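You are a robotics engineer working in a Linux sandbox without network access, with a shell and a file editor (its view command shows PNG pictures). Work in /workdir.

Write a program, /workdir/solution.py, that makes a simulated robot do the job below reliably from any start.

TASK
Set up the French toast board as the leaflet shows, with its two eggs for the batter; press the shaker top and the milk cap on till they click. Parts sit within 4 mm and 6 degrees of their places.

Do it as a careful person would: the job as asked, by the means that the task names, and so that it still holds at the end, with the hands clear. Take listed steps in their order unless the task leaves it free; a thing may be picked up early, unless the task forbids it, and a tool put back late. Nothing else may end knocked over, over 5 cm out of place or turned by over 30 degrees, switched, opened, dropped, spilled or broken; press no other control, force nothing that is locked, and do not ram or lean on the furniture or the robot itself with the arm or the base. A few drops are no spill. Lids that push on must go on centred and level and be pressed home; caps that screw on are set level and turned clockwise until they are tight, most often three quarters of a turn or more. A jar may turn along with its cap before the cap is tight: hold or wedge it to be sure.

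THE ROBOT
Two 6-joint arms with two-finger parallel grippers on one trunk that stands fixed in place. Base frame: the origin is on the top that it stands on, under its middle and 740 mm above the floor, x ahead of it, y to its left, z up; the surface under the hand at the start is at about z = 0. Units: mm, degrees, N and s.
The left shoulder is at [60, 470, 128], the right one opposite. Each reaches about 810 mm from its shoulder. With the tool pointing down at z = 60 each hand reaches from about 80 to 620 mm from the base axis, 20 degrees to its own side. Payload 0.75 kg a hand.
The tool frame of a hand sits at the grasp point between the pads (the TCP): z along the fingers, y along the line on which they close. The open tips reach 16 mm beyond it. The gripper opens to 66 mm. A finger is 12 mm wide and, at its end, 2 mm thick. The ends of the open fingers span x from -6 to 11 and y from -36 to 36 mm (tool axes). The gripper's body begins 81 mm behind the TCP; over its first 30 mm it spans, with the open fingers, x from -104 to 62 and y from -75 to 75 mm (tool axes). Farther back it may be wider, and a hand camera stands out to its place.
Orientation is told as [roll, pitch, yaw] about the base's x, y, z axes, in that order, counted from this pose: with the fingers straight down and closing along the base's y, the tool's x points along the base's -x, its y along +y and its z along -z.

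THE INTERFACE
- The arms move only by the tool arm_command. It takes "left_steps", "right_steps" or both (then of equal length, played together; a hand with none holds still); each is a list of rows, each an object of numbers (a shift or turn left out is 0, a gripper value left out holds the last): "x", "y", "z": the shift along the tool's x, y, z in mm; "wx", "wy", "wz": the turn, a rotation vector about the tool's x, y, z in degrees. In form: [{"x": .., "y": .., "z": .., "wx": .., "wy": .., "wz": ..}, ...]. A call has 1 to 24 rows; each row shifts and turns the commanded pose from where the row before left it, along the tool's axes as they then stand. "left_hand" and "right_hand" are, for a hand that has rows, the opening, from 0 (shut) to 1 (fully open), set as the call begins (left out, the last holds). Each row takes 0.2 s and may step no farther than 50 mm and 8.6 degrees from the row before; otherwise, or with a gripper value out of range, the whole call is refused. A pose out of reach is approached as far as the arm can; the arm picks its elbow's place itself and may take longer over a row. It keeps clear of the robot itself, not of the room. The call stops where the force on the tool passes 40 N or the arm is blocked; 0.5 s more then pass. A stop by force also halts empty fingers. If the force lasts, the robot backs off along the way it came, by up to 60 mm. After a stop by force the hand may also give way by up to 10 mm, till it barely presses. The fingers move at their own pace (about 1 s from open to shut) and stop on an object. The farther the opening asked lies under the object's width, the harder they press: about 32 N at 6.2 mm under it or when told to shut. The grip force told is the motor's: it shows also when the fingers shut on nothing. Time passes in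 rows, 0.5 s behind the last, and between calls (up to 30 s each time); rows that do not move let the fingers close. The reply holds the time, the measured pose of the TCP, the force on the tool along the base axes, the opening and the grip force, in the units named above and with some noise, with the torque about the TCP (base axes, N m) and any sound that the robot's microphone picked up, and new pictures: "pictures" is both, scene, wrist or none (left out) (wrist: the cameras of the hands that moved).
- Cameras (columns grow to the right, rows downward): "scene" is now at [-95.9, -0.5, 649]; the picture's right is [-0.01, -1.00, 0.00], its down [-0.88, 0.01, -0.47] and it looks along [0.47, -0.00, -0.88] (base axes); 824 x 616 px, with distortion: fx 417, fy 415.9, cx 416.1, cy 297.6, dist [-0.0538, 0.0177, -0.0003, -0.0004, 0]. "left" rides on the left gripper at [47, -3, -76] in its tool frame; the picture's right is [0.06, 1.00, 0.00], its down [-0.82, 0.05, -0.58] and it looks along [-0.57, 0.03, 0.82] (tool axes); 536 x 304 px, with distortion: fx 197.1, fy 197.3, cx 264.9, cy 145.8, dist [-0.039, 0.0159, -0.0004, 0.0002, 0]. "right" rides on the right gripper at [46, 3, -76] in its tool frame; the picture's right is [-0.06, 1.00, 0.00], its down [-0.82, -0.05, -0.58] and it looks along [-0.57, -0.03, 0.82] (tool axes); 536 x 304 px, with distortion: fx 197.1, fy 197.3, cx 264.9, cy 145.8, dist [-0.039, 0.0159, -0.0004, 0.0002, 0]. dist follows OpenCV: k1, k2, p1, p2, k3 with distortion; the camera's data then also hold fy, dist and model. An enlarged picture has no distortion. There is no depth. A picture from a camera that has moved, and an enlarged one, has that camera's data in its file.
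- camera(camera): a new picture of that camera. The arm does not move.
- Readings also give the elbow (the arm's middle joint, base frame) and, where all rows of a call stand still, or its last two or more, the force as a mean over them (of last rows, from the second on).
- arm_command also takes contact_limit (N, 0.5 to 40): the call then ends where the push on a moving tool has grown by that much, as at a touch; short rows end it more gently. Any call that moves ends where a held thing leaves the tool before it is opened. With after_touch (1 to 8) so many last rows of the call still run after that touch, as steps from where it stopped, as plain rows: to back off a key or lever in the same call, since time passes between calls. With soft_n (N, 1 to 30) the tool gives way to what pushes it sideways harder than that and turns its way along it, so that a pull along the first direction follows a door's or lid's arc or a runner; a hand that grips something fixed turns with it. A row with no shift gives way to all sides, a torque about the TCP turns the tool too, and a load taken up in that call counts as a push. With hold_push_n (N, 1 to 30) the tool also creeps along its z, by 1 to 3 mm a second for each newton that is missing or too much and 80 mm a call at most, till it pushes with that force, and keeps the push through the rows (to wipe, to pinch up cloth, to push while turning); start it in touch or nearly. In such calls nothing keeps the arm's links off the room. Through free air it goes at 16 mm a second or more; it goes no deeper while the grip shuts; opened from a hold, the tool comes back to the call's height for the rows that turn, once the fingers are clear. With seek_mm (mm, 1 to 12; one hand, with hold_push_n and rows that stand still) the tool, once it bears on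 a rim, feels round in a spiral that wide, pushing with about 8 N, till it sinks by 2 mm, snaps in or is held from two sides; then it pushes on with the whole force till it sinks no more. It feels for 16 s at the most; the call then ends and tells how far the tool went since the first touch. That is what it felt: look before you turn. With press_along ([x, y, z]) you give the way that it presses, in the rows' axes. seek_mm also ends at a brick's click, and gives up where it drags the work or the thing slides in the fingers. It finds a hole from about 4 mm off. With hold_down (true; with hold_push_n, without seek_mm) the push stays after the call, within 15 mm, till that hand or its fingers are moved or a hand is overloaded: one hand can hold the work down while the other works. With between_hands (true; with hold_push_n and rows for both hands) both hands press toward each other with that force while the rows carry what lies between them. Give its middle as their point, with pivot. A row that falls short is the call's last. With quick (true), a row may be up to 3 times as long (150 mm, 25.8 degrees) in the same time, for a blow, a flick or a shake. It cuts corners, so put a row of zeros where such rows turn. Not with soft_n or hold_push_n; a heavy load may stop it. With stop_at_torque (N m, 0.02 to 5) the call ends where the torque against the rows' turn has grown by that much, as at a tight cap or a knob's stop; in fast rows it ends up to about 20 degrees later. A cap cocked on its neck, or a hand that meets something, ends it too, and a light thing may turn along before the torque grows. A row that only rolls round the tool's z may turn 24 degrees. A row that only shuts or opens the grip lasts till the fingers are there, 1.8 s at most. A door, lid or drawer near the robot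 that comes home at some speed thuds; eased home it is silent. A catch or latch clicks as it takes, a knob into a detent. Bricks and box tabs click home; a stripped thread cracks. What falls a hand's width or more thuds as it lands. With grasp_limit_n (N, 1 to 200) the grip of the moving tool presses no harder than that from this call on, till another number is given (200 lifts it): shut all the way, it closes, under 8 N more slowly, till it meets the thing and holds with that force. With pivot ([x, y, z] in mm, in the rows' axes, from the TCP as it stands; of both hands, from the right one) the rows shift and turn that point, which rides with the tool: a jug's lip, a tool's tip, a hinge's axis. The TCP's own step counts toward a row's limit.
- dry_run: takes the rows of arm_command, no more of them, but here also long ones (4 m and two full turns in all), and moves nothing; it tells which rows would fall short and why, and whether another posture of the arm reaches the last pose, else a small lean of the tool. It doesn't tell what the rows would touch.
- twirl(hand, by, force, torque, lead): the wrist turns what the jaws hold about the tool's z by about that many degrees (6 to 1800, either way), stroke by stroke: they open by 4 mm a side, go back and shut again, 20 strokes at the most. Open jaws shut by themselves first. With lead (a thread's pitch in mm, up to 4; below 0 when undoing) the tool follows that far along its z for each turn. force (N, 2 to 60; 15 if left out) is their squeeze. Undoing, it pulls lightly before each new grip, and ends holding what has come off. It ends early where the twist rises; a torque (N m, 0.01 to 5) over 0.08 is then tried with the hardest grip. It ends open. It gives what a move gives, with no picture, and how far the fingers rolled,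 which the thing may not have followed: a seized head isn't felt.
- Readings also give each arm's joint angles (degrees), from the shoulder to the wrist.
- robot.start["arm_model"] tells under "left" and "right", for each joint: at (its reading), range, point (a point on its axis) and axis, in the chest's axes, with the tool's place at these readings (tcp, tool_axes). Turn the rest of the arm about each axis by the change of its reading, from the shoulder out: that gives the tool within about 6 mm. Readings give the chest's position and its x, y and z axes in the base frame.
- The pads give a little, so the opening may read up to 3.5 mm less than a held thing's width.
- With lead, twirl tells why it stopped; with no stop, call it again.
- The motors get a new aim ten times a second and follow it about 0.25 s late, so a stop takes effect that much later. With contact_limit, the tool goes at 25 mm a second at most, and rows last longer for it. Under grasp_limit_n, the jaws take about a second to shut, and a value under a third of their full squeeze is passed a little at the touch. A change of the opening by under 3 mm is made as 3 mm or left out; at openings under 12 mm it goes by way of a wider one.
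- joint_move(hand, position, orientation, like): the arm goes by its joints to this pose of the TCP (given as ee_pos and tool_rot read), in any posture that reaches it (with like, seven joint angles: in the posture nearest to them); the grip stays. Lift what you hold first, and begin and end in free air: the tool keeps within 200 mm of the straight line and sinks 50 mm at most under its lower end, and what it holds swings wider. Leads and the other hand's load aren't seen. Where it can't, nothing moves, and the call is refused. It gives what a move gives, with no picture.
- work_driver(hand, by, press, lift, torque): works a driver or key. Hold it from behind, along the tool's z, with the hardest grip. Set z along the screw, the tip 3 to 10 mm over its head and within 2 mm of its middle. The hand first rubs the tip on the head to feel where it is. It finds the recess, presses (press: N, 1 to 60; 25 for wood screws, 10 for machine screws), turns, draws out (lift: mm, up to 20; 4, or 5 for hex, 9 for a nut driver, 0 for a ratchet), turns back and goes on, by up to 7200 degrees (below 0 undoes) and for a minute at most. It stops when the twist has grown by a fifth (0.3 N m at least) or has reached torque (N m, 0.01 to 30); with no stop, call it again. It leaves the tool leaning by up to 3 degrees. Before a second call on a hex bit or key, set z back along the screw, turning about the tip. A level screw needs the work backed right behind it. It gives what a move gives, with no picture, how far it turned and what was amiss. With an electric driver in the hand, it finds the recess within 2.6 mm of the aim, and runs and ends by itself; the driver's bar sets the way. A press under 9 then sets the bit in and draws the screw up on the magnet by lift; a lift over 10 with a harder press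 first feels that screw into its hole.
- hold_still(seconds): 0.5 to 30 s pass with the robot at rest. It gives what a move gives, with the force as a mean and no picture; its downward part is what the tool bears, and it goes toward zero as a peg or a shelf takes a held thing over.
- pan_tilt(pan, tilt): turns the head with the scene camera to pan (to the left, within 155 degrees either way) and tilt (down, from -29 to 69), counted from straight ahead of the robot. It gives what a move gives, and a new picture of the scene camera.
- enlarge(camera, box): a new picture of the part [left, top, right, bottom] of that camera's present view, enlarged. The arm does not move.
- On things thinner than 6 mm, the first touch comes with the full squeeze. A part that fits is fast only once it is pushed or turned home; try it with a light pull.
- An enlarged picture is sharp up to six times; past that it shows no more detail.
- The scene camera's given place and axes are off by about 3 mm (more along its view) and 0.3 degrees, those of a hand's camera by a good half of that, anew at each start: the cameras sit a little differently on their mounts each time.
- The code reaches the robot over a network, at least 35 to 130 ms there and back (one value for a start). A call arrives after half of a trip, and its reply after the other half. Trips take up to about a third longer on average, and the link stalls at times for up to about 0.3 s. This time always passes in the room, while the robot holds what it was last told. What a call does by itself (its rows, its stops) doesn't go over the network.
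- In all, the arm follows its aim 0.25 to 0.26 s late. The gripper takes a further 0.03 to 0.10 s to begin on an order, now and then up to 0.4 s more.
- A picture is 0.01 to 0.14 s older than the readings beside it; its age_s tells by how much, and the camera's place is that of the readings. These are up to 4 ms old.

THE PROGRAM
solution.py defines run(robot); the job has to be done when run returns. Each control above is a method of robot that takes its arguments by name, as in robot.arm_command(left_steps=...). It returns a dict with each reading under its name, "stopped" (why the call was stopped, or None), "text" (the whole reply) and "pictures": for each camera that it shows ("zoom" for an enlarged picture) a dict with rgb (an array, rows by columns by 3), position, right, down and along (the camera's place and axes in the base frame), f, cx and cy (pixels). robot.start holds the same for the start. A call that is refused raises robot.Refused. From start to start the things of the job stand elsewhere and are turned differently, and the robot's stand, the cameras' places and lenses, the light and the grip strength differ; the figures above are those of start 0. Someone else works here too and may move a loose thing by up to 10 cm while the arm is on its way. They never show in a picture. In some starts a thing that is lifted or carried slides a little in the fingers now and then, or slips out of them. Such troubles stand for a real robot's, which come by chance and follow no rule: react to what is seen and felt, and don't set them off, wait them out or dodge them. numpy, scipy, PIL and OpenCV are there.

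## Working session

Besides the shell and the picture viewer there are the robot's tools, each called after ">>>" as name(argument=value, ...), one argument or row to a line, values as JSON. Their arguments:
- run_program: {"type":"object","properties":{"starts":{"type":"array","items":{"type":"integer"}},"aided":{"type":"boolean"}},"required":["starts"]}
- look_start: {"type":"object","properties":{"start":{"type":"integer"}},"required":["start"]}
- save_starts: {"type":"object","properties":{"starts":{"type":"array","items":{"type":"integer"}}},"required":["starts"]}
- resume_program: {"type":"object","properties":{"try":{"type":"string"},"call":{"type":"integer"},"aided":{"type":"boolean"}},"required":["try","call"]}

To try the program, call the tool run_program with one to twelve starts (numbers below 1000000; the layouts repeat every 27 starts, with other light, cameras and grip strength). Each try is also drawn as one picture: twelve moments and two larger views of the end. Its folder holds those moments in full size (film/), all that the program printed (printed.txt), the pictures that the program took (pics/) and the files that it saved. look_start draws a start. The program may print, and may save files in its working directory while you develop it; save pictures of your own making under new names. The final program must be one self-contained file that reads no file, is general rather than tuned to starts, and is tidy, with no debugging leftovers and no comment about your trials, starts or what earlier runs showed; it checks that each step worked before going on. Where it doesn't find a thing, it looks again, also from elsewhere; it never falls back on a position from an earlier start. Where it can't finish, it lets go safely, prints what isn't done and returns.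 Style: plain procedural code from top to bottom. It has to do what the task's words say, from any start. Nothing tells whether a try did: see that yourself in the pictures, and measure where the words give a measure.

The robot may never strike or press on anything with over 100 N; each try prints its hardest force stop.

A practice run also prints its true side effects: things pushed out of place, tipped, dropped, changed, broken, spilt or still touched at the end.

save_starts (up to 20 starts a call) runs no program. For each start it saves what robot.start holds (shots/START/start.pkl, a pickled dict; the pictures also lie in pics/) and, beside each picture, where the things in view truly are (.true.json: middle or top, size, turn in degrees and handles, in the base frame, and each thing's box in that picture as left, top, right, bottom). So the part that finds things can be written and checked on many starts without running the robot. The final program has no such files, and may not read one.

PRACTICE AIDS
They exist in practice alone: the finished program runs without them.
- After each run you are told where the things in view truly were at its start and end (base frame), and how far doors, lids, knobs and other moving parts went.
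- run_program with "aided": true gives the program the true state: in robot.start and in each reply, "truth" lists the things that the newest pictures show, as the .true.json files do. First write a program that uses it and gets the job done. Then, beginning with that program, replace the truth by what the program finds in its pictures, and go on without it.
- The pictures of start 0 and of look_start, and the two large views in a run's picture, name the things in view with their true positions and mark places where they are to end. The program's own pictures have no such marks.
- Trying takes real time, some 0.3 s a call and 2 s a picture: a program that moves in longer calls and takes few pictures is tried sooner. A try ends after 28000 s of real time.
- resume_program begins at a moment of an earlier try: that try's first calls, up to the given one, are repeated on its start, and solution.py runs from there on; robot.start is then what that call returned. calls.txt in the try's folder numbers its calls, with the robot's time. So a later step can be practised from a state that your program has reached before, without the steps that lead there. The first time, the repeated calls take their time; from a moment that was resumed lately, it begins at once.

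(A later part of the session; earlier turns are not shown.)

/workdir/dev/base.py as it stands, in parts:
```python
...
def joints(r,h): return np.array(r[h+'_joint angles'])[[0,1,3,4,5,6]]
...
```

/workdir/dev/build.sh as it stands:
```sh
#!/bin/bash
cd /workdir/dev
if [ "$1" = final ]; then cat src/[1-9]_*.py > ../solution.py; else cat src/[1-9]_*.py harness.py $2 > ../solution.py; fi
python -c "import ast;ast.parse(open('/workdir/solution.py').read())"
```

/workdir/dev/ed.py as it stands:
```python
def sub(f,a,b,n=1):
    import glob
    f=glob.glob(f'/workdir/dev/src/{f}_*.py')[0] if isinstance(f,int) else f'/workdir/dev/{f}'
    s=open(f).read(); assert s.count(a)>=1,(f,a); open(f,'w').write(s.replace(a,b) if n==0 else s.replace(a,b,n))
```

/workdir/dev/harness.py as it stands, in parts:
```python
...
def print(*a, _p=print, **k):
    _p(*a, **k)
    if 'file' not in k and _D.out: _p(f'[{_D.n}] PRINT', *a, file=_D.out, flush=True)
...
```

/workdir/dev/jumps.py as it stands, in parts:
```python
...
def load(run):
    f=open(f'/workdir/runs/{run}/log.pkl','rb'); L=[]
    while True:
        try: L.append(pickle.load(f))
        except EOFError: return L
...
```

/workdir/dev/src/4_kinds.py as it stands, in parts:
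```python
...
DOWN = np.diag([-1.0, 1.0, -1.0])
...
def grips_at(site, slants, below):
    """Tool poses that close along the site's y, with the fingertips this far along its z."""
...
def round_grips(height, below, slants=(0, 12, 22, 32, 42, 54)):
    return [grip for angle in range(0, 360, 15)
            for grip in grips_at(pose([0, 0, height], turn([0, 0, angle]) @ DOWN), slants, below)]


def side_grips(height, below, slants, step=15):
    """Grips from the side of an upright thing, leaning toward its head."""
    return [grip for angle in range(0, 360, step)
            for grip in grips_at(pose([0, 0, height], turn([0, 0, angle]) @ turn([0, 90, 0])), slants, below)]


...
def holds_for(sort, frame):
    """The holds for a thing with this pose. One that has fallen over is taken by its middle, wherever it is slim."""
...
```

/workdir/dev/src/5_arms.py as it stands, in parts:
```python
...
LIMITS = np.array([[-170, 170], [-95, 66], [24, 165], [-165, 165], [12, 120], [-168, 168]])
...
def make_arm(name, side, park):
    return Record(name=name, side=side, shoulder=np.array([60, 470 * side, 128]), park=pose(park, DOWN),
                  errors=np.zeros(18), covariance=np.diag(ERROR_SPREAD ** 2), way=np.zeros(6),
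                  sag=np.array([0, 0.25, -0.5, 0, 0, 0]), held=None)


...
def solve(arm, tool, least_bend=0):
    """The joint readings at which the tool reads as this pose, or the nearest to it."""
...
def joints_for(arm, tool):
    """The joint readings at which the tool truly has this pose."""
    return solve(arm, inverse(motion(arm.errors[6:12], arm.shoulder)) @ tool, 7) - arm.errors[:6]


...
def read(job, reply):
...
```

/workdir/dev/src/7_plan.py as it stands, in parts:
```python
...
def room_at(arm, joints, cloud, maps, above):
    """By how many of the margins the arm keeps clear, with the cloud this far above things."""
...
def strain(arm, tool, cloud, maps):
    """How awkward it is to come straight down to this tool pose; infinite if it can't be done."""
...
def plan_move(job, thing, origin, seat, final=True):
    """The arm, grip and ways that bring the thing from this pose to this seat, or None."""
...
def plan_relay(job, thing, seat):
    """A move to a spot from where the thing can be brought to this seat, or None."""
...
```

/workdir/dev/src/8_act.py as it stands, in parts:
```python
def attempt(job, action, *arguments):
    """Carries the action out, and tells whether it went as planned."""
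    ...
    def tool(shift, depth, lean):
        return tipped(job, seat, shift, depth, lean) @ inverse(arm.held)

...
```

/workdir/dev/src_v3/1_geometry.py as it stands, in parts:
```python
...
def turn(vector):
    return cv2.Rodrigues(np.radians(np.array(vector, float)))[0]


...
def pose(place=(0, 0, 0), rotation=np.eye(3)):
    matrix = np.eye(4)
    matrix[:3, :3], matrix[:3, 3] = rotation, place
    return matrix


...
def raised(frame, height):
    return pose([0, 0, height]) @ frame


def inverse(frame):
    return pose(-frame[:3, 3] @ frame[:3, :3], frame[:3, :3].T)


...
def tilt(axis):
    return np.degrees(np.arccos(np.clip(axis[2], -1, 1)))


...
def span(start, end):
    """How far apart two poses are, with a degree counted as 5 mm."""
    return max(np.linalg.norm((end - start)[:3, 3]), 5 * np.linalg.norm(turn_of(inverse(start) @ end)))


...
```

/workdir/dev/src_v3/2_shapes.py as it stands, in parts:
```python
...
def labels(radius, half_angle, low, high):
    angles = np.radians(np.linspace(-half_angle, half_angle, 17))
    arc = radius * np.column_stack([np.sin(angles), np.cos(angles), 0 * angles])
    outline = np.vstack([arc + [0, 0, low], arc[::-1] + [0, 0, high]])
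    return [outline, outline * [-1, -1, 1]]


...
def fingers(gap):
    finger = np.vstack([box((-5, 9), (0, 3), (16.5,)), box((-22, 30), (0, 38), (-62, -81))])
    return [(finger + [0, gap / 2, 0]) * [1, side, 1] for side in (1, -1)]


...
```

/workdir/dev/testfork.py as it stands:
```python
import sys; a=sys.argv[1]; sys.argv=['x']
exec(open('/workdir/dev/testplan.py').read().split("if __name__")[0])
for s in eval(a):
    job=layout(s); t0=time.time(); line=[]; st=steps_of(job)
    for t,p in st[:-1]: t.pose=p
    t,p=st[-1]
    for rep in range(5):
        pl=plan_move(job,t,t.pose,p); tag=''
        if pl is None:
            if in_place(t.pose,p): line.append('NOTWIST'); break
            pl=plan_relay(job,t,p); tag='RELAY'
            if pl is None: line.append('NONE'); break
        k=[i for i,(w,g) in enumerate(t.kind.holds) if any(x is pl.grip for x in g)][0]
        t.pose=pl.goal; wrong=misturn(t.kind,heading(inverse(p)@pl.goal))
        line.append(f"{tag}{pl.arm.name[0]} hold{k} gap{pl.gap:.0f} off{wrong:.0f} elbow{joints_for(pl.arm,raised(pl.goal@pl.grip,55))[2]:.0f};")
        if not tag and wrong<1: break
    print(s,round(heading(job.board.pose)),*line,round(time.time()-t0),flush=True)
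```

```bash
cd /workdir; n=$(grep -n "PLAN fork" runs/030_start151/debug.txt | head -1 | cut -d: -f1); tail -n +$n runs/030_start151/debug.txt | sed 's/  */ /g' | cut -c1-150 | grep -v " cal " | head -90
```

```text
[582] PLAN fork left gap 36.6 tilt 39 q [ 25. -1. 147. -42. 62. -51.] -> [ 39. 56. 40. 50. 81. -91.] 1.5s total 997s pics 160
[583] fingers (36.6,) gap 36.7 force 0.0
[586] fit spot fork 1 share 0.88/0.87 n 103 d [ 0.4 -1.7 0.2 -0. 0. 0. ] [261.7 577.4 18.4] yaw -8.3 tilt 90.0 | e-t [-1.8 8.3 0.3] yaw 171.0 tilt 90 
[587] go 2 miss [-0.4 0. -0.1 0.3 0.7 -0.5] z 70.8 F [-1.5 1. 0.4]
[588] go 2 miss [ 0.6 -0.5 -0.2 0. -0.2 0.1] z 67.6 F [ 1.1 -0.6 1.5]
[590] fit spot fork 1 share 0.88/0.86 n 103 d [-0.1 -0.3 0.3 -0. 0. -0. ] [261.5 577.1 18.6] yaw -8.3 tilt 90.0 | e-t [-2. 8. 0.6] yaw 171.0 tilt 90 z
[591] go 11 miss [ 0.8 0.2 0.7 0.1 -0.1 -0. ] z 29.7 F [ 0.8 -1.1 2.3]
[593] fit spot fork 1 share 0.87/0.91 n 122 d [-0.1 0.7 -0.7 0. -0. -0. ] [261.5 577.8 17.9] yaw -8.6 tilt 90.1 | e-t [-2.1 8.7 -0.2] yaw 171.0 tilt 9
[594] go 2 miss [-0.2 -0.1 -0.7 -0. -0.2 0.2] z 24.6 F [ 1. -1.4 1.4]
[595] fingers (0, 200) gap 13.4 force 33.4
[596] go 4 part-goal [-170. 596.2 7.4 86.9 -22.9 9.8] F [-0.7 -0.9 -3.2] gap 13.4
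[598] go 37 part-goal [ 4.2 2.1 56.1 -0.1 -0.9 -0.1] F [-0.3 0.8 -0.2] gap 13.4
[601] fit check_hold fork 2 share 0.78/0.82 n 439 d [ 0.1 -0.3 -0.4 0.6 -0.1 0.4] [435.7 -16.5 85.4] yaw 60.4 tilt 1.1 | e-t [-0.8 7.8 0.4] yaw -120.0
[602] go 2 part-goal [-1. 0.7 50.9 0.2 0.4 -0.1] F [-1.5 0.4 1.4] gap 13.4
[603] go 2 part-goal [-1.3 -0.2 51.8 0.1 0.3 -0.1] F [ 6.4 -4.2 -0.7] gap 13.4
[606] fit check_hold fork 2 share 0.70/0.76 n 441 d [-0.1 0.1 0. -0. 0. 0.1] [430.5 -17.9 83.6] yaw 59.9 tilt 0.2 | e-t [-1.2 8.2 0.6] yaw -120.0 tilt
[607] go 2 part-goal [ 0.1 -1.3 53.4 -0.3 -0.3 -0. ] F [ 5.7 -4.7 -0.8] gap 13.4
[608] go 2 part-goal [-0.3 -0.3 50.3 -0.1 0. 0.1] F [ 5.1 -3.5 -1.6] gap 13.4
[609] go 2 part-goal [-0.8 0.3 47.8 0. 0.1 0.1] F [ 7.2 -6.1 0.2] gap 13.4
[610] go 2 part-goal [ 0.3 -0.2 52. -0.4 -0.5 -0.3] F [-0.3 0.7 -0.4] gap 13.4
[611] go 1 part-goal [ 0.5 -0.7 55.7 -0.2 -0.2 -0.1] F [-6.5 4.1 -1.8] gap 13.4
[611] LOWER 52.0
[612] go 2 part-goal [ 0.4 -0.6 56. -0.1 -0.1 0. ] F [ 3.8 -2.9 -1.5] gap 13.4
[613] go 2 part-goal [-0.1 -0.2 54.7 -0.1 -0. -0.1] F [ 8.1 -6.9 1. ] gap 13.4
[616] fit check_hold fork 2 share 0.73/0.79 n 439 d [ 0.3 0.1 0.2 0. -0. 0.1] [431.9 -17.8 85. ] yaw 60.0 tilt 0.1 | e-t [-1.2 8.2 0.9] yaw -120.0 til
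[617] go 2 part-goal [ 0.2 0.1 54.8 -0.1 -0.2 -0.1] F [-2.3 2.7 -2.8] gap 13.4
[618] go 2 part-goal [ 1.1 -0.4 50.2 0. -0. 0.4] F [ 6.4 -5.7 -0.3] gap 13.4
[619] go 2 part-goal [-0.2 0.5 50.4 0.1 0.1 0. ] F [ 3.4 -2.2 0. ] gap 13.4
[620] go 2 part-goal [-1. 0.4 44.1 -0.1 0. -0. ] F [ 7.6 -6.3 -0.1] gap 13.4
[621] go 2 part-goal [ 0.2 -0.4 45.6 -0.3 -0.4 -0.1] F [ 2.2 -2.9 -0.4] gap 13.4
[622] go 2 part-goal [ 0.3 -0.5 45.4 -0.2 -0.4 0.1] F [-0.5 1. -0.9] gap 13.4
[623] go 2 part-goal [-2. -0.6 45.9 -0.1 -0.2 -0.6] F [-5.1 3.5 -1.2] gap 13.4
[624] go 2 part-goal [-1. -0.9 45.7 -0.1 -0.1 -0.2] F [ 1.9 -2.5 0.2] gap 13.4
[625] go 1 part-goal [-0.2 -1.4 42.8 -0.1 0. 0.3] F [ 2.6 -3.9 0.5] gap 13.4
[625] LOWER 45.7
[626] go 3 part-goal [-1.6 -0.8 52.2 -0.1 -0. -0.2] F [-5. 4.9 -1.7] gap 13.4
[629] fit check_hold fork 2 share 0.76/0.80 n 439 d [-0.1 -0.1 -0.1 0. 0.2 -0. ] [429.9 -18.5 82.4] yaw 59.7 tilt 0.2 | e-t [-0.8 7.6 0.4] yaw -121.0 
[630] go 2 part-goal [ 0.2 0.6 52.1 0.1 0.1 -0. ] F [ 2.1 -2.2 -1.1] gap 13.4
[631] go 2 part-goal [ 0.6 0.5 49.7 0.2 0.2 0.5] F [ 8.8 -5.8 -0.1] gap 13.4
[632] go 2 part-goal [-0.1 0.3 47.6 -0. -0.1 -0.1] F [ 2. -0.9 -1.5] gap 13.4
[633] go 2 part-goal [ 0.1 -0.2 46.8 0. -0. -0. ] F [ 0.5 -0.4 -1.3] gap 13.4
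[634] go 2 part-goal [ 0.5 -0.4 48. -0.2 -0.3 -0. ] F [ 5.5 -4.6 0.5] gap 13.4
[635] go 2 part-goal [ 1. -0.6 47.2 -0.2 -0.3 0.1] F [ 4.7 -4. 0.3] gap 13.4
[636] go 2 part-goal [-0.2 -0.2 46.1 -0.1 -0.1 -0.1] F [-0.8 0.8 -0.5] gap 13.4
[637] go 1 part-goal [ 2. -2. 55.5 -0.6 -0.6 0.1] F [ 4.9 -4.6 0.5] gap 13.4
[637] LOWER 46.1
[637] PRINT Setback: the fork doesn't go in
[638] go 2 part-goal [ 2. -0.6 56.6 0.1 -0.2 0.3] F [-6.9 6.3 -1.2] gap 13.4
[640] go 38 part-goal [-170.4 596.6 8.5 87.5 -23.1 10.6] F [ 2.1 -2.2 -1.4] gap 13.4
[641] go 2 part-goal [-170.5 596.4 7.4 87.7 -22.7 10.6] F [-2.5 0.7 0.4] gap 13.4
[642] go 2 part-goal [-170.7 595.5 4. 87.3 -22.6 10. ] F [-0.6 -0.6 1.3] gap 13.4
[643] go 2 part-goal [-169.9 595.5 1.3 87.1 -22.9 9.8] F [ 0.3 -0.1 0.6] gap 13.4
[644] go 2 part-goal [-170.8 595.4 -2.1 87.1 -22.5 10. ] F [1. 0.6 0.3] gap 13.4
[645] go 2 part-goal [-170. 595.7 -4.3 87.4 -23. 9.8] F [ 1.6 -0.3 1.1] gap 13.4
[646] go 2 part-goal [-170.1 595.5 -6.5 87.3 -23.1 10. ] F [ 0.1 -1.4 1. ] gap 13.4
[647] go 2 part-goal [-170.3 595.2 -9.1 87.2 -22.9 10.2] F [-0.1 -0.8 -0.4] gap 13.4
[648] go 2 part-goal [-170.1 595.4 -12.1 87.1 -22.8 9.7] F [ 0.2 -0.9 1.1] gap 13.4
[649] go 2 part-goal [-169.9 596.6 -12.9 87.5 -23. 9.8] F [ 0. -3.3 7.2] gap 13.4
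[650] go 1 part-goal [-169.8 596.7 -12.9 87.3 -22.7 10. ] F [-3.4 1.1 1. ] gap 13.4
[650] LOWER -0.8
[651] fingers (36.6,) gap 36.6 force 0.1
[652] go 6 miss [ 0.8 1.6 -0.1 -0.1 -0. -0.1] z 63.5 F [-0.2 1.4 -1.8]
[653] go 4 miss [-0.7 -1.1 -0.1 -0.1 0.1 0.4] z 83.4 F [ 0.3 0.3 -1.9]
[657] fit measure fork 2 share 0.75/0.73 n 611 d [-0.4 1.6 0.5 -0.1 0.3 0.1] [261.4 580.4 17.8] yaw -7.7 tilt 89.9 | e-t [-2. 9.3 -0.1] yaw 171.0 tilt
[660] SURVEY boa 0.86 tra 0.82 tra 0.84 tub 0.96 tub 0.95 egg 0.97 egg 0.95 mil 0.85 cap 0.93 sha 0.62 top 0.87 van 0.57 for 0.81 tra 0.82 tra 0.84
[661] unreachable left [252. 517. 25.] [ 28. -8. 155. -51. 55. -34.]
[663] PLAN fork left gap 36.6 tilt 28 q [ 18. -14. 155. -43. 47. -50.] -> [ 37. 57. 44. 61. 81. -98.] 1.4s total 1097s pics 176
[664] fingers (36.6,) gap 36.6 force 0.1
[667] fit spot fork 1 share 0.88/0.88 n 145 d [ 0.2 -1.3 0.4 -0.1 0. -0. ] [261.7 579.1 18.1] yaw -7.4 tilt 89.9 | e-t [-1.7 8. 0.3] yaw 171.0 tilt 90
[668] go 2 miss [ 0.2 0.1 0.4 -0.1 -0. 0.1] z 72.0 F [0.3 0.3 1.6]
[669] go 2 miss [-0.6 0.2 -0.6 0.2 -0.1 -0.1] z 68.0 F [0.5 0. 0.7]
[671] fit spot fork 1 share 0.91/0.87 n 136 d [ 0. -0.1 0.5 -0.1 0. -0.1] [261.7 579. 18.5] yaw -7.1 tilt 89.8 | e-t [-1.8 7.9 0.8] yaw 171.0 tilt 90 
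[672] go 11 miss [ 0.2 0.6 0.2 0.4 0.1 -0.2] z 30.3 F [1.5 1. 1.3]
[674] fit spot fork 1 share 0.88/0.87 n 129 d [-0.1 -0.1 0.1 -0. 0. -0.1] [261.7 578.9 18.6] yaw -6.9 tilt 89.8 | e-t [-2. 7.8 1. ] yaw 171.0 tilt 90 
[675] go 2 miss [-0. -1.3 -0.4 -0.4 -0.2 0. ] z 26.9 F [ 0. -1.4 1.9]
[676] go 2 miss [ 0.1 -0. -0.4 -0.3 0. -0. ] z 26.9 F [-0.8 -0.3 -0.9]
[677] fingers (0, 200) gap 13.3 force 33.2
[678] go 3 part-goal [-171.1 598.5 7. 84.5 -33.9 21.4] F [-0.2 0.5 -2. ] gap 13.3
[680] go 37 part-goal [ 1.1 1.6 55.4 0.6 0. 0.1] F [-5.9 4.4 0.1] gap 13.3
[683] fit check_hold fork 2 share 0.81/0.80 n 450 d [-0.4 -1.6 0. 0.5 -0.3 0.2] [432.8 -17.7 86. ] yaw 45.4 tilt 1.1 | e-t [-0.6 7.7 1. ] yaw -135.0 t
[684] go 2 part-goal [-1.4 -1.3 56.5 0. -0.2 -0.4] F [ 5.9 -5.9 -0.7] gap 13.3
[685] go 2 part-goal [ 0.5 -0.3 53. -0.4 -0.1 -0.1] F [ 5.7 -4.4 -0.8] gap 13.3
[688] fit check_hold fork 2 share 0.77/0.77 n 449 d [ 0. -0.2 -0.1 -0.1 0. -0.1] [432.3 -18.2 83.4] yaw 44.8 tilt 0.4 | e-t [-0.8 8.4 1.4] yaw -136.0 
[689] go 2 part-goal [-0.4 1.1 42.9 0.3 0.6 0.4] F [ 0.9 0.7 -0.7] gap 13.3
[690] go 2 part-goal [ 0.6 0.8 40.1 -0. -0.1 0.1] F [ 2. -0.6 0.2] gap 13.3
[691] go 2 part-goal [-0.7 0.6 35.7 0.1 0.2 -0.2] F [-7.2 4.5 0.1] gap 13.3
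[692] go 2 part-goal [ 0.5 -0.1 28. 0.2 0.2 0.5] F [-0.6 -0.2 -1.2] gap 13.3
[693] go 2 part-goal [-0.2 0.3 25.1 0. -0. 0.2] F [ 2.6 -2.6 0.4] gap 13.3
[694] go 2 part-goal [ 0.6 -0.4 24.9 -0.2 -0.4 0. ] F [ 2. -0.8 1.4] gap 13.3
[695] go 2 part-goal [-0.4 0.2 23.2 -0. -0.2 -0.1] F [-2. 2.2 0.5] gap 13.3
```

```bash
cd /workdir/dev; cat > t.py <<'E'
import pickle, numpy as np
np.set_printoptions(linewidth=200, suppress=True, precision=2)
f=open('/workdir/runs/030_start151/log.pkl','rb'); L=[]
while True:
    try: L.append(pickle.load(f))
    except EOFError: break
src=''.join(open(f'src/{n}').read() for n in sorted(__import__('os').listdir('src')) if n[0] in '12345')
exec(src)
arm=make_arm('left',1,[0,0,0]); cmd=None
for n,name,kw,r in L:
    if not 583<n<700: continue
    if name=='joint_move' and kw['hand']=='left':
        cmd=pose(kw['position'],Rotation.from_euler('xyz',kw['orientation'],degrees=True).as_matrix()@DOWN)
    if name=='arm_command' and 'left_steps' in kw and cmd is not None:
        out=[]
        for row in kw['left_steps']:
            tw=[row.get(k,0) for k in ('x','y','z','wx','wy','wz')]
            cmd=cmd@pose(tw[:3],turn(tw[3:])); out.append(solve(arm,cmd))
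        q=solve(arm,pose(r['left_ee_pos'],Rotation.from_euler('xyz',r['left_tool_rot'],degrees=True).as_matrix()@DOWN))
        if 600<n<638 or 684<n<700: print(n,'aims',*[o[[1,2,4]] for o in out[-2:]],'got',q[[1,2,4]],'lead',(out[-1]-q)[[1,2,4]],'z',r['left_ee_pos'][2])
E
python t.py
```

```text
602 aims [55.4  29.31 87.88] [55.44 29.48 88.01] got [56.32 29.64 87.99] lead [-0.88 -0.15  0.02] z 137.6
603 aims [53.73 29.55 87.7 ] [53.6  29.61 87.55] got [56.11 29.93 87.73] lead [-2.51 -0.32 -0.19] z 138.5
607 aims [55.22 28.77 87.49] [53.59 29.98 87.28] got [56.   29.85 87.45] lead [-2.41  0.13 -0.18] z 140.0
608 aims [55.26 28.92 87.67] [53.63 30.14 87.29] got [55.75 30.94 87.07] lead [-2.12 -0.8   0.22] z 136.9
609 aims [55.3  29.4  87.42] [53.68 30.58 87.05] got [55.55 31.73 86.81] lead [-1.87 -1.15  0.24] z 134.5
610 aims [55.43 29.66 87.19] [53.81 30.83 86.83] got [55.7  30.65 87.28] lead [-1.88  0.18 -0.44] z 138.7
611 aims [55.24 28.68 87.69] got [56.58 28.24 88.29] lead [-1.34  0.44 -0.6 ] z 142.3
612 aims [53.95 28.31 88.05] [53.82 28.62 87.97] got [56.53 28.28 88.27] lead [-2.71  0.35 -0.3 ] z 142.6
613 aims [53.64 29.23 87.76] [53.48 29.81 87.55] got [56.24 29.09 88.04] lead [-2.75  0.72 -0.49] z 141.3
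617 aims [55.08 29.99 87.48] [53.44 30.41 87.26] got [56.08 29.44 87.93] lead [-2.64  0.97 -0.67] z 141.1
618 aims [55.14 29.36 87.37] [53.5  30.58 87.15] got [56.14 30.18 87.21] lead [-2.64  0.4  -0.06] z 136.6
619 aims [53.4  31.21 87.13] [53.35 31.59 86.76] got [56.02 30.36 87.52] lead [-2.68  1.23 -0.75] z 136.8
620 aims [54.97 31.48 86.77] [53.35 31.86 86.56] got [55.38 32.88 86.31] lead [-2.03 -1.02  0.26] z 130.5
621 aims [55.11 31.28 86.47] [53.51 32.42 86.12] got [55.41 32.53 86.25] lead [-1.9  -0.11 -0.13] z 132.0
622 aims [55.36 30.89 86.67] [53.76 32.04 86.32] got [55.29 32.76 86.02] lead [-1.53 -0.72  0.3 ] z 131.8
623 aims [55.66 30.62 86.86] [54.05 31.78 86.51] got [55.99 31.29 87.16] lead [-1.94  0.48 -0.65] z 132.3
624 aims [54.05 31.75 86.4 ] [54.01 32.1  86.2 ] got [55.89 31.59 86.77] lead [-1.87  0.51 -0.56] z 132.1
625 aims [55.18 30.53 86.88] got [55.84 32.22 86.13] lead [-0.66 -1.69  0.76] z 129.2
626 aims [55.4  28.94 87.66] [55.56 28.02 88.2 ] got [55.95 30.23 87.61] lead [-0.39 -2.21  0.59] z 138.5
630 aims [53.84 29.3  87.61] [53.78 29.69 87.41] got [55.96 30.09 87.58] lead [-2.18 -0.4  -0.17] z 138.6
631 aims [53.73 29.81 87.31] [53.68 30.2  87.1 ] got [55.59 31.28 86.8 ] lead [-1.91 -1.08  0.3 ] z 136.2
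632 aims [55.29 30.35 87.22] [53.68 30.72 86.86] got [55.6  31.66 86.77] lead [-1.92 -0.94  0.09] z 134.1
633 aims [55.27 30.89 86.72] [53.66 31.25 86.52] got [55.73 31.55 86.68] lead [-2.07 -0.31 -0.16] z 133.3
634 aims [53.62 31.41 86.46] [53.59 31.76 86.26] got [55.44 31.89 86.46] lead [-1.86 -0.13 -0.19] z 134.5
635 aims [55.3  30.58 86.68] [53.69 31.74 86.33] got [55.56 31.82 86.36] lead [-1.87 -0.09 -0.03] z 133.7
636 aims [55.31 31.72 86.61] [53.71 32.07 86.25] got [55.64 31.92 86.56] lead [-1.93  0.15 -0.31] z 132.6
637 aims [53.7  30.09 86.72] got [55.87 29.76 87.13] lead [-2.17  0.33 -0.41] z 141.9
685 aims [52.21 39.15 84.31] [52.13 39.67 84.04] got [54.59 39.02 84.52] lead [-2.45  0.65 -0.47] z 136.8
689 aims [51.93 40.21 83.77] [53.53 40.42 83.65] got [54.42 41.12 83.54] lead [-0.89 -0.7   0.12] z 126.8
690 aims [53.78 40.09 83.3 ] [53.84 41.07 83.2 ] got [54.48 41.47 83.24] lead [-0.65 -0.4  -0.04] z 124.1
691 aims [53.99 40.23 83.34] [54.05 41.2  83.07] got [54.98 41.36 83.41] lead [-0.93 -0.15 -0.34] z 119.7
692 aims [52.52 41.57 82.75] [54.15 41.73 82.65] got [55.07 42.64 82.21] lead [-0.92 -0.9   0.44] z 112.1
693 aims [54.39 41.22 82.72] [54.46 42.16 82.47] got [54.94 43.45 81.98] lead [-0.48 -1.29  0.48] z 109.2
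694 aims [54.73 41.13 82.72] [54.81 42.07 82.46] got [55.18 43.04 82.04] lead [-0.37 -0.97  0.42] z 109.0
695 aims [54.9  41.12 82.77] [54.97 42.06 82.51] got [55.22 43.27 82.14] lead [-0.25 -1.21  0.37] z 107.3
696 aims [55.12 41.15 82.51] [55.2  42.08 82.41] got [55.75 42.97 82.21] lead [-0.54 -0.88  0.2 ] z 104.5
697 aims [53.63 42.3  82.24] [55.27 42.43 82.15] got [55.92 42.81 82.11] lead [-0.65 -0.38  0.04] z 102.9
698 aims [53.63 42.74 82.02] [55.27 42.87 81.93] got [55.91 43.65 81.65] lead [-0.64 -0.79  0.27] z 98.4
699 aims [55.41 43.06 81.8 ] [55.5  43.18 81.71] got [56.04 44.06 81.44] lead [-0.55 -0.88  0.26] z 94.9
```

```bash
cd /workdir; awk -F'[][]' '$2>=581 && $2<=592' runs/030_start122/debug.txt | sed 's/  */ /g' | cut -c1-150 | head -30; grep -h -A0 "SOUND.*snap\|SOUND.*click" runs/029*/debug.txt runs/030*/debug.txt runs/028*/debug.txt | sed 's/  */ /g' | python -c "
import sys,re
v=[]
for l in sys.stdin:
    x=[float(a) for a in re.findall(r'-?\d+\.\d+',l.split(' F ')[1])]; v.append(round(max(x[2],x[5])))
print(sorted(v))"
```

```text
[581] go 1 miss [-1.6 -0. -0.1 0.1 0.7 -0.3] z 117.3 F [ 0.3 -3.2 30.1]
[582] go 1 miss [-1.6 -0. 0. 0.1 0.7 -0.3] z 117.3 F [ 3.5 0.9 32.8]
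[583] go 1 miss [-1.7 0.1 -0. 0.3 0.7 -0.3] z 117.3 F [ 4.5 2.1 37.4]
[584] go 1 miss [ 0.1 -0.6 -0.3 0. -0.1 -0.3] z 119.0 F [ 0.2 -0.5 -1.4]
[585] go 6 miss [ 1.3 -0.3 -2.6 -0.4 0. -0. ] z 163.5 F [-0.2 -0.8 -1.5]
[586] go 4 miss [-1.3 1. 1.9 0.3 -0.3 0.1] z 188.0 F [-0.1 0.1 -1.7]
[588] cal right share 0.88 n 653 d [ 0.1 0.1 0.4 0. -0. -0. ] off [-0.3 -0.3 0.1 0.4 1.4 0.1]
[591] fit measure top 2 share 0.94/0.90 n 244 d [ 0.5 -0.4 -0.5 0.1 -0.1 -0. ] [299.4 -68.3 83.2] yaw 12.6 tilt 0.3 | e-t [ 0.4 -1.4 -0.6] yaw 94.0 tigrep: runs/028*/debug.txt: No such file or directory
Traceback (most recent call last):
  File "<string>", line 5, in <module>
    x=[float(a) for a in re.findall(r'-?\d+\.\d+',l.split(' F ')[1])]; v.append(round(max(x[2],x[5])))
                                                  ~~~~~~~~~~~~~~^^^
IndexError: list index out of range
```

```bash
cd /workdir; awk -F'[][]' '$2>=591 && $2<=680' runs/030_start122/debug.txt | sed 's/  */ /g' | cut -c1-130 | grep -v " cal " | awk 'NR<8 || /SOUND|SEAT|PLAN|LOWER|PRINT|STOP|F \[.* (2[5-9]|3[0-9])\.[0-9]*\]/' | head -50; cat > dev/t.py <<'E'
import pickle, numpy as np, glob
res={'cap':[], 'top':[]}
for d in sorted(glob.glob('/workdir/runs/0[23]*')):
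    try: f=open(d+'/log.pkl','rb')
    except: continue
    L=[]
    while True:
        try: L.append(pickle.load(f))
        except EOFError: break
    out=[]
    for i,(n,name,kw,r) in enumerate(L):
        if any(s in str(r.get('heard')) for s in ('click','snap')):
            h='left' if 'left_steps' in kw else 'right'
            prev=max(x[3].get(h+'_wrist_force',[0,0,0])[2] for x in L[max(i-8,0):i+1])
            out.append((round(prev), round(r[h+'_ee_pos'][2])))
    print(d.split('/')[-1][0:3]+d.split('start')[-1].rjust(4),out,end='; ')
E
python dev/t.py
```

```text
[591] fit measure top 2 share 0.94/0.90 n 244 d [ 0.5 -0.4 -0.5 0.1 -0.1 -0. ] [299.4 -68.3 83.2] yaw 12.6 tilt 0.3 | e-t [ 0.4 -1
[594] SURVEY boa 0.81 tra 0.80 tra 0.89 tub 0.91 tub 0.91 egg 0.91 egg 0.92 mil 0.83 cap 0.93 sha 0.73 top 0.84 van 0.76 for 0.75 
[594] SEAT top [ -0.4 0.6 0.8 0.1 -0.1 -74.8] True False
[596] fingers (0, 20) gap 0.0 force 0.1
[599] go 2 miss [ 1.4 -0.8 -0.2 -0.1 -0.1 -0.3] z 157.3 F [0.1 0.6 0.9]
[601] fit spot top 1 share 0.93/0.87 n 92 d [-0. -0.2 0.5 -0. 0. -0. ] [299.4 -68.5 83.7] yaw 12.6 tilt 0.3 | e-t [ 0.4 -1.5 -0.1]
[602] go 5 miss [ 0.6 1.4 -0.4 -0.2 -0.1 -0.3] z 129.7 F [0. 0.5 1.2]
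[609] LOWER 0.2
[619] go 1 miss [-1.9 0.3 -0.1 0.2 0.8 -0.5] z 117.1 F [ 2. 0. 32.5]
[620] go 1 miss [-2. 0.4 -0. 0.3 0.6 -0.3] z 117.1 F [ 2.6 1.1 34.8]
[621] go 1 miss [-2. 0.3 -0. 0.3 0.6 -0.3] z 117.1 F [ 0.3 -2.8 30.8]
[622] go 1 miss [-2. 0.3 -0.1 0.3 0.6 -0.3] z 117.0 F [-0.1 -3.8 32.9]
[623] go 1 miss [-2. 0.3 0. 0.2 0.6 -0.2] z 117.0 F [-0.2 -4. 32.6]
[624] go 1 miss [-2. 0.4 0. 0.2 0.6 -0.2] z 117.0 F [ 1.4 -3. 37.9]
[635] SEAT top [ 0.3 1. 0.7 0. -0.1 -74.9] True False
[648] LOWER 2.0
[658] go 1 miss [ 0.8 -1.6 -0.1 -0.5 -0.5 0.3] z 117.2 F [-3.3 -2.2 25.6]
[660] SOUND snap F [-0.3, -0.6, -0.8] [-1.3, 3.2, 31.7]
[660] go 1 miss [ 0.9 -0.9 -0.5 -0.5 -0.5 0.2] z 116.6 F [-1.3 3.2 31.7]
[670] SEAT top [ -0. 0.2 -0.9 -0.1 -0.1 -74.9] True True
[672] PLAN vanilla right gap 44 tilt 0 q [ 6. -6. 124. -1. 61. -43.] -> [56. 14. 96. -1. 69. 13.] 2.5s total 1073s pics 176
020   0 [(13, 146)]; 020  12 [(27, 145), (15, 115)]; 020  13 []; 020  18 [(22, 150)]; 020  20 []; 020   3 [(22, 146), (26, 116)]; 020   7 [(22, 147), (18, 118)]; 020   9 [(20, 144)]; 022   0 [(13, 146), (15, 116)]; 022  12 [(27, 145), (16, 115)]; 022  13 [(17, 148), (13, 119)]; 022  18 [(23, 150), (13, 117)]; 022  20 [(16, 144), (12, 116)]; 022   9 [(19, 144), (19, 116)]; 023   1 [(26, 150), (27, 115)]; 023  10 [(21, 149), (16, 120)]; 023  11 [(24, 149), (32, 113)]; 023  15 [(25, 148), (28, 120)]; 023  16 [(19, 144), (15, 114)]; 023  19 [(20, 144), (28, 115)]; 023   2 [(18, 151), (28, 116)]; 023  23 [(27, 148), (36, 117)]; 023   4 [(20, 147), (24, 118)]; 023   5 [(21, 148), (24, 117)]; 023   6 [(15, 148), (13, 119)]; 023   8 [(13, 149), (15, 117)]; 024  29 [(16, 151), (13, 116)]; 024  31 [(21, 148), (17, 118)]; 024  34 []; 024  41 [(25, 145), (30, 116)]; 024  44 [(20, 144), (32, 119)]; 024  45 [(17, 150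), (16, 117)]; 024  47 []; 024  48 [(25, 150), (18, 115)]; 024  49 [(16, 150), (20, 116)]; 024  51 [(18, 147), (16, 117)]; 024  52 []; 024  53 [(31, 148), (19, 113)]; 025  34 [(20, 147), (24, 117)]; 025  47 [(16, 144)]; 025  52 [(22, 144), (16, 114)]; 025  60 [(25, 148), (35, 119)]; 025  66 [(12, 145), (16, 115)]; 025  72 [(28, 149), (17, 117)]; 026  47 [(23, 115)]; 027  54 [(30, 146), (15, 116)]; 027  55 [(17, 150), (19, 115)]; 027  57 [(10, 146), (14, 118)]; 027  59 [(22, 148)]; 027  61 [(16, 147), (17, 117)]; 027  63 [(17, 144), (16, 116)]; 027  67 [(20, 149), (15, 119)]; 027  70 [(22, 144), (19, 115)]; 029 101 [(26, 144), (26, 115)]; 029 110 [(20, 150), (20, 115)]; 029 112 [(20, 148), (22, 118)]; 029 113 [(16, 148), (14, 118)]; 029 115 [(13, 147), (16, 117)]; 029 116 [(17, 147), (17, 117)]; 029 120 [(18, 145), (25, 115)]; 029 123 [(22, 148), (23, 120)]; 029 124 [(16, 144), (30, 114)]; 029 126 [(17, 150), (13, 117)]; 030 111 [(14, 146), (26, 118)]; 030 112 [(19, 148), (19, 118)]; 030 114 [(18, 148), (20, 119)]; 030 117 [(14, 144), (26, 116)]; 030 122 [(17, 145), (32, 116)]; 030 125 [(18, 144), (19, 117)]; 030 128 [(15, 144), (22, 115)]; 030 139 [(19, 148), (33, 117)]; 030 142 [(13, 148), (19, 118)]; 030 151 [(25, 144), (18, 114)]; 
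```

```bash
cd /workdir; grep -n "^TOP\|^CAP\|def fingers" -A4 dev/src/2_shapes.py | head -30; cat > dev/t.py <<'E'
import pickle, numpy as np, glob
f=open('/workdir/runs/030_start122/log.pkl','rb'); L=[]
while True:
    try: L.append(pickle.load(f))
    except EOFError: break
for n,name,kw,r in L:
    if n in (527,542,543,583,624,648,*range(654,662)): print(n,r['right_ee_pos'],r['right_tool_rot'],r['right_wrist_force'],r['right_wrist_torque'],r['right_joint angles'])
    if n in (519,550,591,601,632,642,667):
        for t in r.get('truth',[]):
            if 'shaker' in t['name']: print('   ',n,t['name'],t.get('centre'),t.get('yaw'),t.get('tilt'),t.get('foot_top_z'))
print([r['text'] for n,name,kw,r in L if n==543][0][:900])
E
python dev/t.py
```

```text
80:CAP = shape([lathe((20.5, 0), (20.5, 12.2))], [ring(20.5, 12.2)])
81:TOP = shape([lathe((19.7, 0), (19.7, 16.4))], [ring(19.7, 16.4)])
82-FORK = shape([lathe((4.9, 0), (7.3, 2.8), (7.3, 87.4), (5.3, 91.3))], [FORK_OUTLINE])
83-
84-
85:def fingers(gap):
86-    finger = np.vstack([box((-5, 9), (0, 3), (16.5,)), box((-22, 30), (0, 38), (-62, -81))])
87-    return [(finger + [0, gap / 2, 0]) * [1, side, 1] for side in (1, -1)]
88-
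89-
    519 square cinnamon shaker [300.0, -66.0, 56.0] -3.0 0 [16.0, 95.0]
    519 shaker top [300.0, -66.0, 92.0] 95.0 0 [84.0, 101.0]
527 [293.8, -61.6, 118.0] [0.7, -13.0, 13.3] [0.8, 1.9, 0.5] [0.01, -0.02, 0.01] [64.3, 18.3, 0.0, 87.5, -10.6, 65.7, 54.5]
542 [292.4, -61.4, 116.6] [1.2, -12.5, 12.9] [2.4, -4.6, 36.6] [-0.05, 0.18, 0.05] [64.2, 18.2, 0.0, 87.8, -9.8, 65.5, 54.5]
543 [292.7, -61.6, 117.8] [1.1, -12.5, 12.8] [-0.6, -1.9, 0.6] [0.05, -0.05, 0.04] [64.1, 18.2, 0.0, 87.6, -9.9, 65.8, 54.6]
    550 square cinnamon shaker [299.0, -66.0, 56.0] -3.0 0 [16.0, 95.0]
    550 shaker top [299.0, -66.0, 92.0] 94.0 0 [84.0, 101.0]
583 [290.8, -61.7, 116.5] [1.2, -12.4, 12.9] [4.5, 2.1, 37.4] [-0.16, 0.14, 0.09] [64.3, 18.1, 0.0, 88.0, -9.8, 65.5, 54.6]
    591 square cinnamon shaker [299.0, -66.0, 56.0] -3.0 0 [16.0, 95.0]
    591 shaker top [299.0, -67.0, 92.0] 94.0 0 [84.0, 101.0]
    601 square cinnamon shaker [299.0, -66.0, 56.0] -3.0 0 [16.0, 95.0]
    601 shaker top [299.0, -67.0, 92.0] 94.0 0 [84.0, 101.0]
624 [291.0, -62.0, 116.4] [1.2, -12.5, 12.9] [1.4, -3.0, 37.9] [-0.16, 0.23, 0.02] [64.3, 18.0, 0.0, 88.1, -9.9, 65.3, 54.7]
    632 square cinnamon shaker [299.0, -66.0, 56.0] -2.0 0 [16.0, 95.0]
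    632 shaker top [299.0, -66.0, 92.0] 94.0 0 [84.0, 101.0]
    642 square cinnamon shaker [299.0, -66.0, 56.0] -2.0 0 [16.0, 95.0]
    642 shaker top [299.0, -66.0, 92.0] 94.0 0 [84.0, 101.0]
648 [296.5, -63.0, 117.9] [-1.7, -12.5, 103.2] [-2.0, -2.2, -1.4] [0.01, -0.04, 0.02] [56.5, 17.7, 0.0, 88.4, 8.8, 64.4, -49.7]
654 [296.4, -66.8, 117.8] [-2.1, -12.0, 103.5] [1.9, 4.1, 11.5] [-0.05, 0.02, -0.01] [56.5, 17.1, 0.0, 89.1, 8.1, 64.2, -49.8]
655 [296.9, -64.0, 116.9] [-1.6, -11.9, 103.5] [-2.5, -0.7, 14.8] [-0.05, -0.01, -0.03] [56.6, 17.8, 0.0, 88.2, 8.3, 64.8, -49.8]
656 [296.7, -65.0, 116.9] [-1.7, -11.8, 103.6] [1.8, 3.5, 15.9] [-0.07, 0.04, -0.04] [56.6, 17.7, 0.0, 88.4, 8.2, 64.8, -49.8]
657 [296.8, -64.6, 116.6] [-1.8, -11.9, 103.6] [-4.2, -2.2, 21.0] [-0.11, 0.01, 0.02] [56.6, 17.8, 0.0, 88.4, 8.2, 64.6, -49.8]
658 [296.9, -64.5, 116.5] [-1.8, -11.9, 103.6] [-3.3, -2.2, 25.6] [-0.18, 0.1, 0.0] [56.6, 17.8, 0.0, 88.4, 8.2, 64.6, -49.8]
659 [297.0, -64.4, 116.4] [-1.7, -11.9, 103.6] [-3.8, -3.8, 26.0] [-0.16, 0.03, 0.02] [56.6, 17.9, 0.0, 88.3, 8.2, 64.7, -49.8]
660 [297.0, -63.8, 115.9] [-1.8, -11.9, 103.5] [-1.3, 3.2, 31.7] [-0.21, 0.05, 0.04] [56.6, 17.9, 0.0, 88.4, 8.2, 64.4, -49.8]
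661 [296.3, -63.0, 116.9] [-1.8, -12.3, 103.4] [-0.4, 1.0, -1.8] [-0.01, -0.08, 0.01] [56.6, 17.7, 0.0, 88.5, 8.5, 64.3, -49.7]
    667 square cinnamon shaker [299.0, -66.0, 56.0] -2.0 0 [16.0, 95.0]
    667 shaker top [299.0, -66.0, 91.0] 96.0 0 [83.0, 100.0]
time: 617.5
left_ee_pos: [197.9, 555.1, 257.2]
left_tool_rot: [-2.1, 0.6, -5.8]
left_wrist_force: [0.3, 0.8, 1.0]
left_wrist_torque: [-0.04, 0.0, 0.01]
left_finger_gap: 0.0
left_grasp_force: 0.0
left_joint angles: [-33.2, -35.8, 0.0, 116.1, 1.3, 101.6, -38.9]
left_elbow: [-47.3, 399.9, 405.9]
right_ee_pos: [292.7, -61.6, 117.8]
right_tool_rot: [1.1, -12.5, 12.8]
right_wrist_force: [-0.6, -1.9, 0.6]
right_wrist_torque: [0.05, -0.05, 0.04]
right_finger_gap: 0.0
right_grasp_force: 0.4
right_joint angles: [64.1, 18.2, 0.0, 87.6, -9.9, 65.8, 54.6]
right_elbow: [126.0, -335.0, 394.0]
right joints allow a turn about the tool's z of: [120.0, -230.0]
chest position: [-0.0, -0.0, 128.1]
chest axes: [[1.0, 0.0, 0.0], [0.0, 1.0, 0.0], [0.0, 0.0, 1.0]]
head pan, tilt: [0.0, 54.0]
stops so far: 1, the hardest at 40 N
stopped in row 1 (right hand): the force on the tool passed its limit at 40 N (the re
```

```bash
cd /workdir/dev; cat > e.py <<'E'
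from ed import sub
sub(4,'''def rim_grips():''','''def press_grips(height):
    """Tool poses at which a corner of the shut fingertips bears on the middle of a lid."""
    return [grip for angle in range(0, 360, 15)
            for grip in grips_at(pose([0, 0, height], turn([0, 0, angle]) @ DOWN) @ pose([7, 0, 0]), (6, 12, 22, 32, 42), 0)]


def rim_grips():''')
sub(4,'''def kind(form, colours, period, holds=(), squeeze=200, spins=True, rests=((0, 0),), falls=(), belt=None, play=3):''',
'''def kind(form, colours, period, holds=(), spare_holds=(), squeeze=200, spins=True, rests=((0, 0),), falls=(),
         belt=None, play=3):''')
sub(4,'''    at any turn. Holds are pairs of a width and grips, the best first. Rests are pairs of a tilt and a
    height over the ground at which it is laid out, falls further tilts that it may have after a slip.
    The belt of a bottle runs round it through its labels. Play is how far it may spin in the fingers."""
    return Record(form=form, colours=colours, mark=colours[0][1].mean(0), period=period, holds=holds,
                  squeeze=squeeze, spins=spins, rests=rests, falls=falls, belt=belt, play=play if period else 0.01,
                  middle=np.array([0, 0, form.points[:, 2].max() / 2]))''',
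'''    at any turn. Holds are pairs of a width and grips, the best first; spare ones are a last resort.
    Rests are pairs of a tilt and a height over the ground at which it is laid out, falls further tilts
    that it may have after a slip. The belt of a bottle runs round it through its labels. Play is how far
    it may spin in the fingers."""
    return Record(form=form, colours=colours, mark=colours[0][1].mean(0), period=period, holds=holds,
                  spare_holds=spare_holds, squeeze=squeeze, spins=spins, rests=rests, falls=falls, belt=belt,
                  play=play if period else 0.01, middle=np.array([0, 0, form.points[:, 2].max() / 2]))''')
sub(4,'''for below in (8.5, 5.8)),
                  *((14.6, side_grips(height, 5.8''','''for below in (8.5, 5.8))],
                 [*((14.6, side_grips(height, 5.8''')
sub(7,'''    joints = joints_for(arm, tool)
    room = room_at(arm, joints, cloud, maps, 0.5)
    if not room or joints[2] < 32 or not room_at(arm, joints_for(arm, raised(tool, 60)), cloud, maps, 0.5):
        return np.inf
    spare = np.minimum(joints - LIMITS[:, 0], LIMITS[:, 1] - joints)
    return (tilt(-tool[:3, 2]) / 40) ** 2 + (3, 1, 0)[room - 1] + np.exp(-spare / 15).sum() * 2
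''','''    joints, above = joints_for(arm, tool), joints_for(arm, raised(tool, 60))
    room = room_at(arm, joints, cloud, maps, 0.5)
    if not room or joints[2] < 32 or not room_at(arm, above, cloud, maps, 0.5):
        return np.inf
    spare, stretch = np.minimum(joints - LIMITS[:, 0], LIMITS[:, 1] - joints), max(45 - above[2], 0)
    return (tilt(-tool[:3, 2]) / 40) ** 2 + (3, 1, 0)[room - 1] + np.exp(-spare / 15).sum() * 2 + (stretch / 4) ** 2
''')
sub(7,'''            first = strain(arm, start, cloud, maps) + 4 * sum(span(start, tool) < 100 for tool in thing.failures)
''','''            failed = sum(span(start, tool) < 100 for tool in thing.failures)
            first = strain(arm, start, cloud, maps) + 4 * failed if failed < 3 else np.inf
''')
sub(7,'''def plan_move(job, thing, origin, seat, final=True):''','''def plan_move(job, thing, origin, seat, final=True, holds=None):''')
sub(7,'''product(holds_for(thing.kind, origin), (22, 11))''','''product(holds or holds_for(thing.kind, origin), (22, 11))''')
sub(7,'''def plan_relay(job, thing, seat):''','''def plan_relay(job, thing, seat, holds=None):''')
sub(7,'''plan = plan_move(job, thing, thing.pose, spot, False)''','''plan = plan_move(job, thing, thing.pose, spot, False, holds)''')
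sub(7,'''    options = [(strain(arm, lid.pose @ grip, cloud, maps), arm, grip)
               for arm in job.arms for grip in round_grips(lid.kind.form.points[:, 2].max(), 0)]''',
'''    options = [(strain(arm, lid.pose @ grip, cloud, maps) + 2 * sum(span(lid.pose @ grip, tool) < 100 for tool in lid.failures),
                arm, grip) for arm in job.arms for grip in press_grips(lid.kind.form.points[:, 2].max())]''')
sub(8,'''    plan = plan or plan_relay(job, thing, seat)
    if plan is None:
        thing.pose = None
''','''    plan, spare = plan or plan_relay(job, thing, seat), thing.kind.spare_holds
    if plan is None and spare:
        plan = plan_move(job, thing, thing.pose, seat, True, spare) or plan_relay(job, thing, seat, spare)
    if plan is None:
        thing.pose, thing.failures = None, []
''')
sub(8,'''    lid.clicked = job.clicks > clicks
''','''    lid.clicked = job.clicks > clicks
    lid.failures.append(lid.pose @ plan.grip)
''')
sub(8,'''def lower(job, arm, tool):
    """Feels the way straight down toward this pose till the hand bears; gives how far above it that is."""''',
'''def lower(job, arm, tool, rim=20):
    """Feels the way straight down toward this pose till the hand bears; gives how far above it that is.
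    Above the height of the rim, a halt is taken for the joints' friction for longer."""''')
sub(8,'''        patience = 2 if heights[-1] < 2 else 4
''','''        patience = 2 if heights[-1] < 2 else 4 if heights[-1] < rim + 2.5 else 10
''')
sub(8,'''        if lower(job, arm, plan.goal @ inverse(arm.held)) < plan.entry - 4:''','''        if lower(job, arm, plan.goal @ inverse(arm.held), plan.entry) < plan.entry - 4:''')
E
python e.py; grep -n "lid.pose" src/8_act.py; sed -i 's/k=\[i for i,(w,g) in enumerate(t.kind.holds)/k=[i for i,(w,g) in enumerate([*t.kind.holds,*t.kind.spare_holds])/' testfork.py; timeout 560 python testfork.py "[4,7,16,20,0,18,1]"
```

```text
110:        slid = fit_thing(job, thing, slid.pose, views, 2.5, 3, 3, spin)
259:    glide(job, arm, raised(lid.pose @ plan.grip, 40))
261:    tool = lid.pose @ plan.grip
287:    lid.failures.append(lid.pose @ plan.grip)
4 -9 l hold1 gap37 off60 elbow52; l hold0 gap32 off0 elbow45; 1
7 -4 l hold1 gap37 off60 elbow35; l hold0 gap32 off15 elbow42; r hold0 gap32 off0 elbow66; 1
16 -15 l hold1 gap37 off60 elbow41; l hold0 gap32 off0 elbow35; 1
20 0 RELAYl hold2 gap37 off63 elbow99; r hold2 gap37 off75 elbow111; r hold0 gap32 off0 elbow47; 8
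0 -172 l hold1 gap37 off0 elbow106; 1
18 96 l hold1 gap37 off0 elbow135; 1
1 -97 l hold1 gap37 off60 elbow49; r hold0 gap32 off0 elbow81; 1
```

```bash
cd /workdir/dev; cat > e.py <<'E'
from ed import sub
sub(8,'''    lid.failures.append(lid.pose @ plan.grip)
''','')
sub(8,'''    clicks = job.clicks
    attempt(job, push_home, lid, plan)
''','''    clicks = job.clicks
    lid.presses.append(lid.pose @ plan.grip)
    attempt(job, push_home, lid, plan)
''')
sub(8,'attempts=0, twists=0, failures=[]))','attempts=0, twists=0, failures=[], presses=[]))')
sub(7,'''    options = [(strain(arm, lid.pose @ grip, cloud, maps) + 2 * sum(span(lid.pose @ grip, tool) < 100 for tool in lid.failures),
                arm, grip) for arm in job.arms for grip in press_grips(lid.kind.form.points[:, 2].max())]''',
'''    options = [(strain(arm, lid.pose @ grip, cloud, maps) + 2 * count_near(lid.pose @ grip, lid.presses), arm, grip)
               for arm in job.arms for grip in press_grips(lid.kind.form.points[:, 2].max())]''')
sub(7,'''            failed = sum(span(start, tool) < 100 for tool in thing.failures)
''','''            failed = count_near(start, thing.failures)
''')
sub(7,'''def move_options(''','''def count_near(tool, others):
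    return sum(span(tool, other) < 100 for other in others)


def move_options(''')
E
python e.py; cat src/1_*.py | sed -n 1,100p; ./build.sh dev
```

```text
"""Sets up the French toast board with two soft-jointed arms.

Every thing is known by its shape, which is matched to the edges in the pictures. The hand
cameras also tell how far the arms' readings are off. Each step of the leaflet is planned clear of
everything else, carried out by feel, checked with the scene camera and repeated if it failed.
Units are mm, degrees and N; a pose is a 4 x 4 matrix.
"""
from itertools import product
from types import SimpleNamespace as Record

import cv2
import numpy as np
from scipy.spatial import ConvexHull
from scipy.spatial.transform import Rotation


class Setback(Exception):
    """A move did not go as planned."""


# Geometry

def turn(vector):
    return cv2.Rodrigues(np.radians(np.array(vector, float)))[0]


def turn_of(matrix):
    return Rotation.from_matrix(matrix[:3, :3]).as_rotvec(degrees=True)


def pose(place=(0, 0, 0), rotation=np.eye(3)):
    matrix = np.eye(4)
    matrix[:3, :3], matrix[:3, 3] = rotation, place
    return matrix


def yawed(angle):
    return pose(rotation=turn([0, 0, angle]))


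def raised(frame, height):
    return pose([0, 0, height]) @ frame


def inverse(frame):
    return pose(-frame[:3, 3] @ frame[:3, :3], frame[:3, :3].T)


def apply(frame, points):
    return np.asarray(points, float) @ frame[:3, :3].T + frame[:3, 3]


def unit(vectors):
    return vectors / np.maximum(np.linalg.norm(vectors, axis=-1, keepdims=True), 1e-9)


def tilt(axis):
    return np.degrees(np.arccos(np.clip(axis[2], -1, 1)))


def heading(frame):
    return np.degrees(np.arctan2(frame[1, 0], frame[0, 0]))


def motion(twist, pivot):
    """The rigid motion that shifts the pivot by twist[:3] and turns about it by twist[3:]."""
    rotation = turn(twist[3:])
    return pose(pivot - rotation @ pivot + twist[:3], rotation)


def twist_of(change, pivot):
    return np.r_[apply(change, pivot) - pivot, turn_of(change)]


def between(start, end, shares):
    twist = twist_of(end @ inverse(start), start[:3, 3])
    return [motion(twist * share, start[:3, 3]) @ start for share in shares]


def span(start, end):
    """How far apart two poses are, with a degree counted as 5 mm."""
    return max(np.linalg.norm((end - start)[:3, 3]), 5 * np.linalg.norm(turn_of(inverse(start) @ end)))


def milestones(frames):
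    return np.cumsum([0, *(span(start, end) + 1e-6 for start, end in zip(frames, frames[1:]))])


def eased(steps):
    return (1 - np.cos(np.linspace(0, np.pi, int(steps) + 3)[1:])) / 2


def paced(frames, stride=18):
    """Poses about a stride apart along this line of poses, which start and stop gently."""
    marks = milestones(frames)
    places = np.interp(eased(marks[-1] / stride) * marks[-1], marks, range(len(marks)))
    legs = np.minimum(places.astype(int), len(frames) - 2)
    return [between(frames[leg], frames[leg + 1], [place - leg])[0] for leg, place in zip(legs, places)]
```

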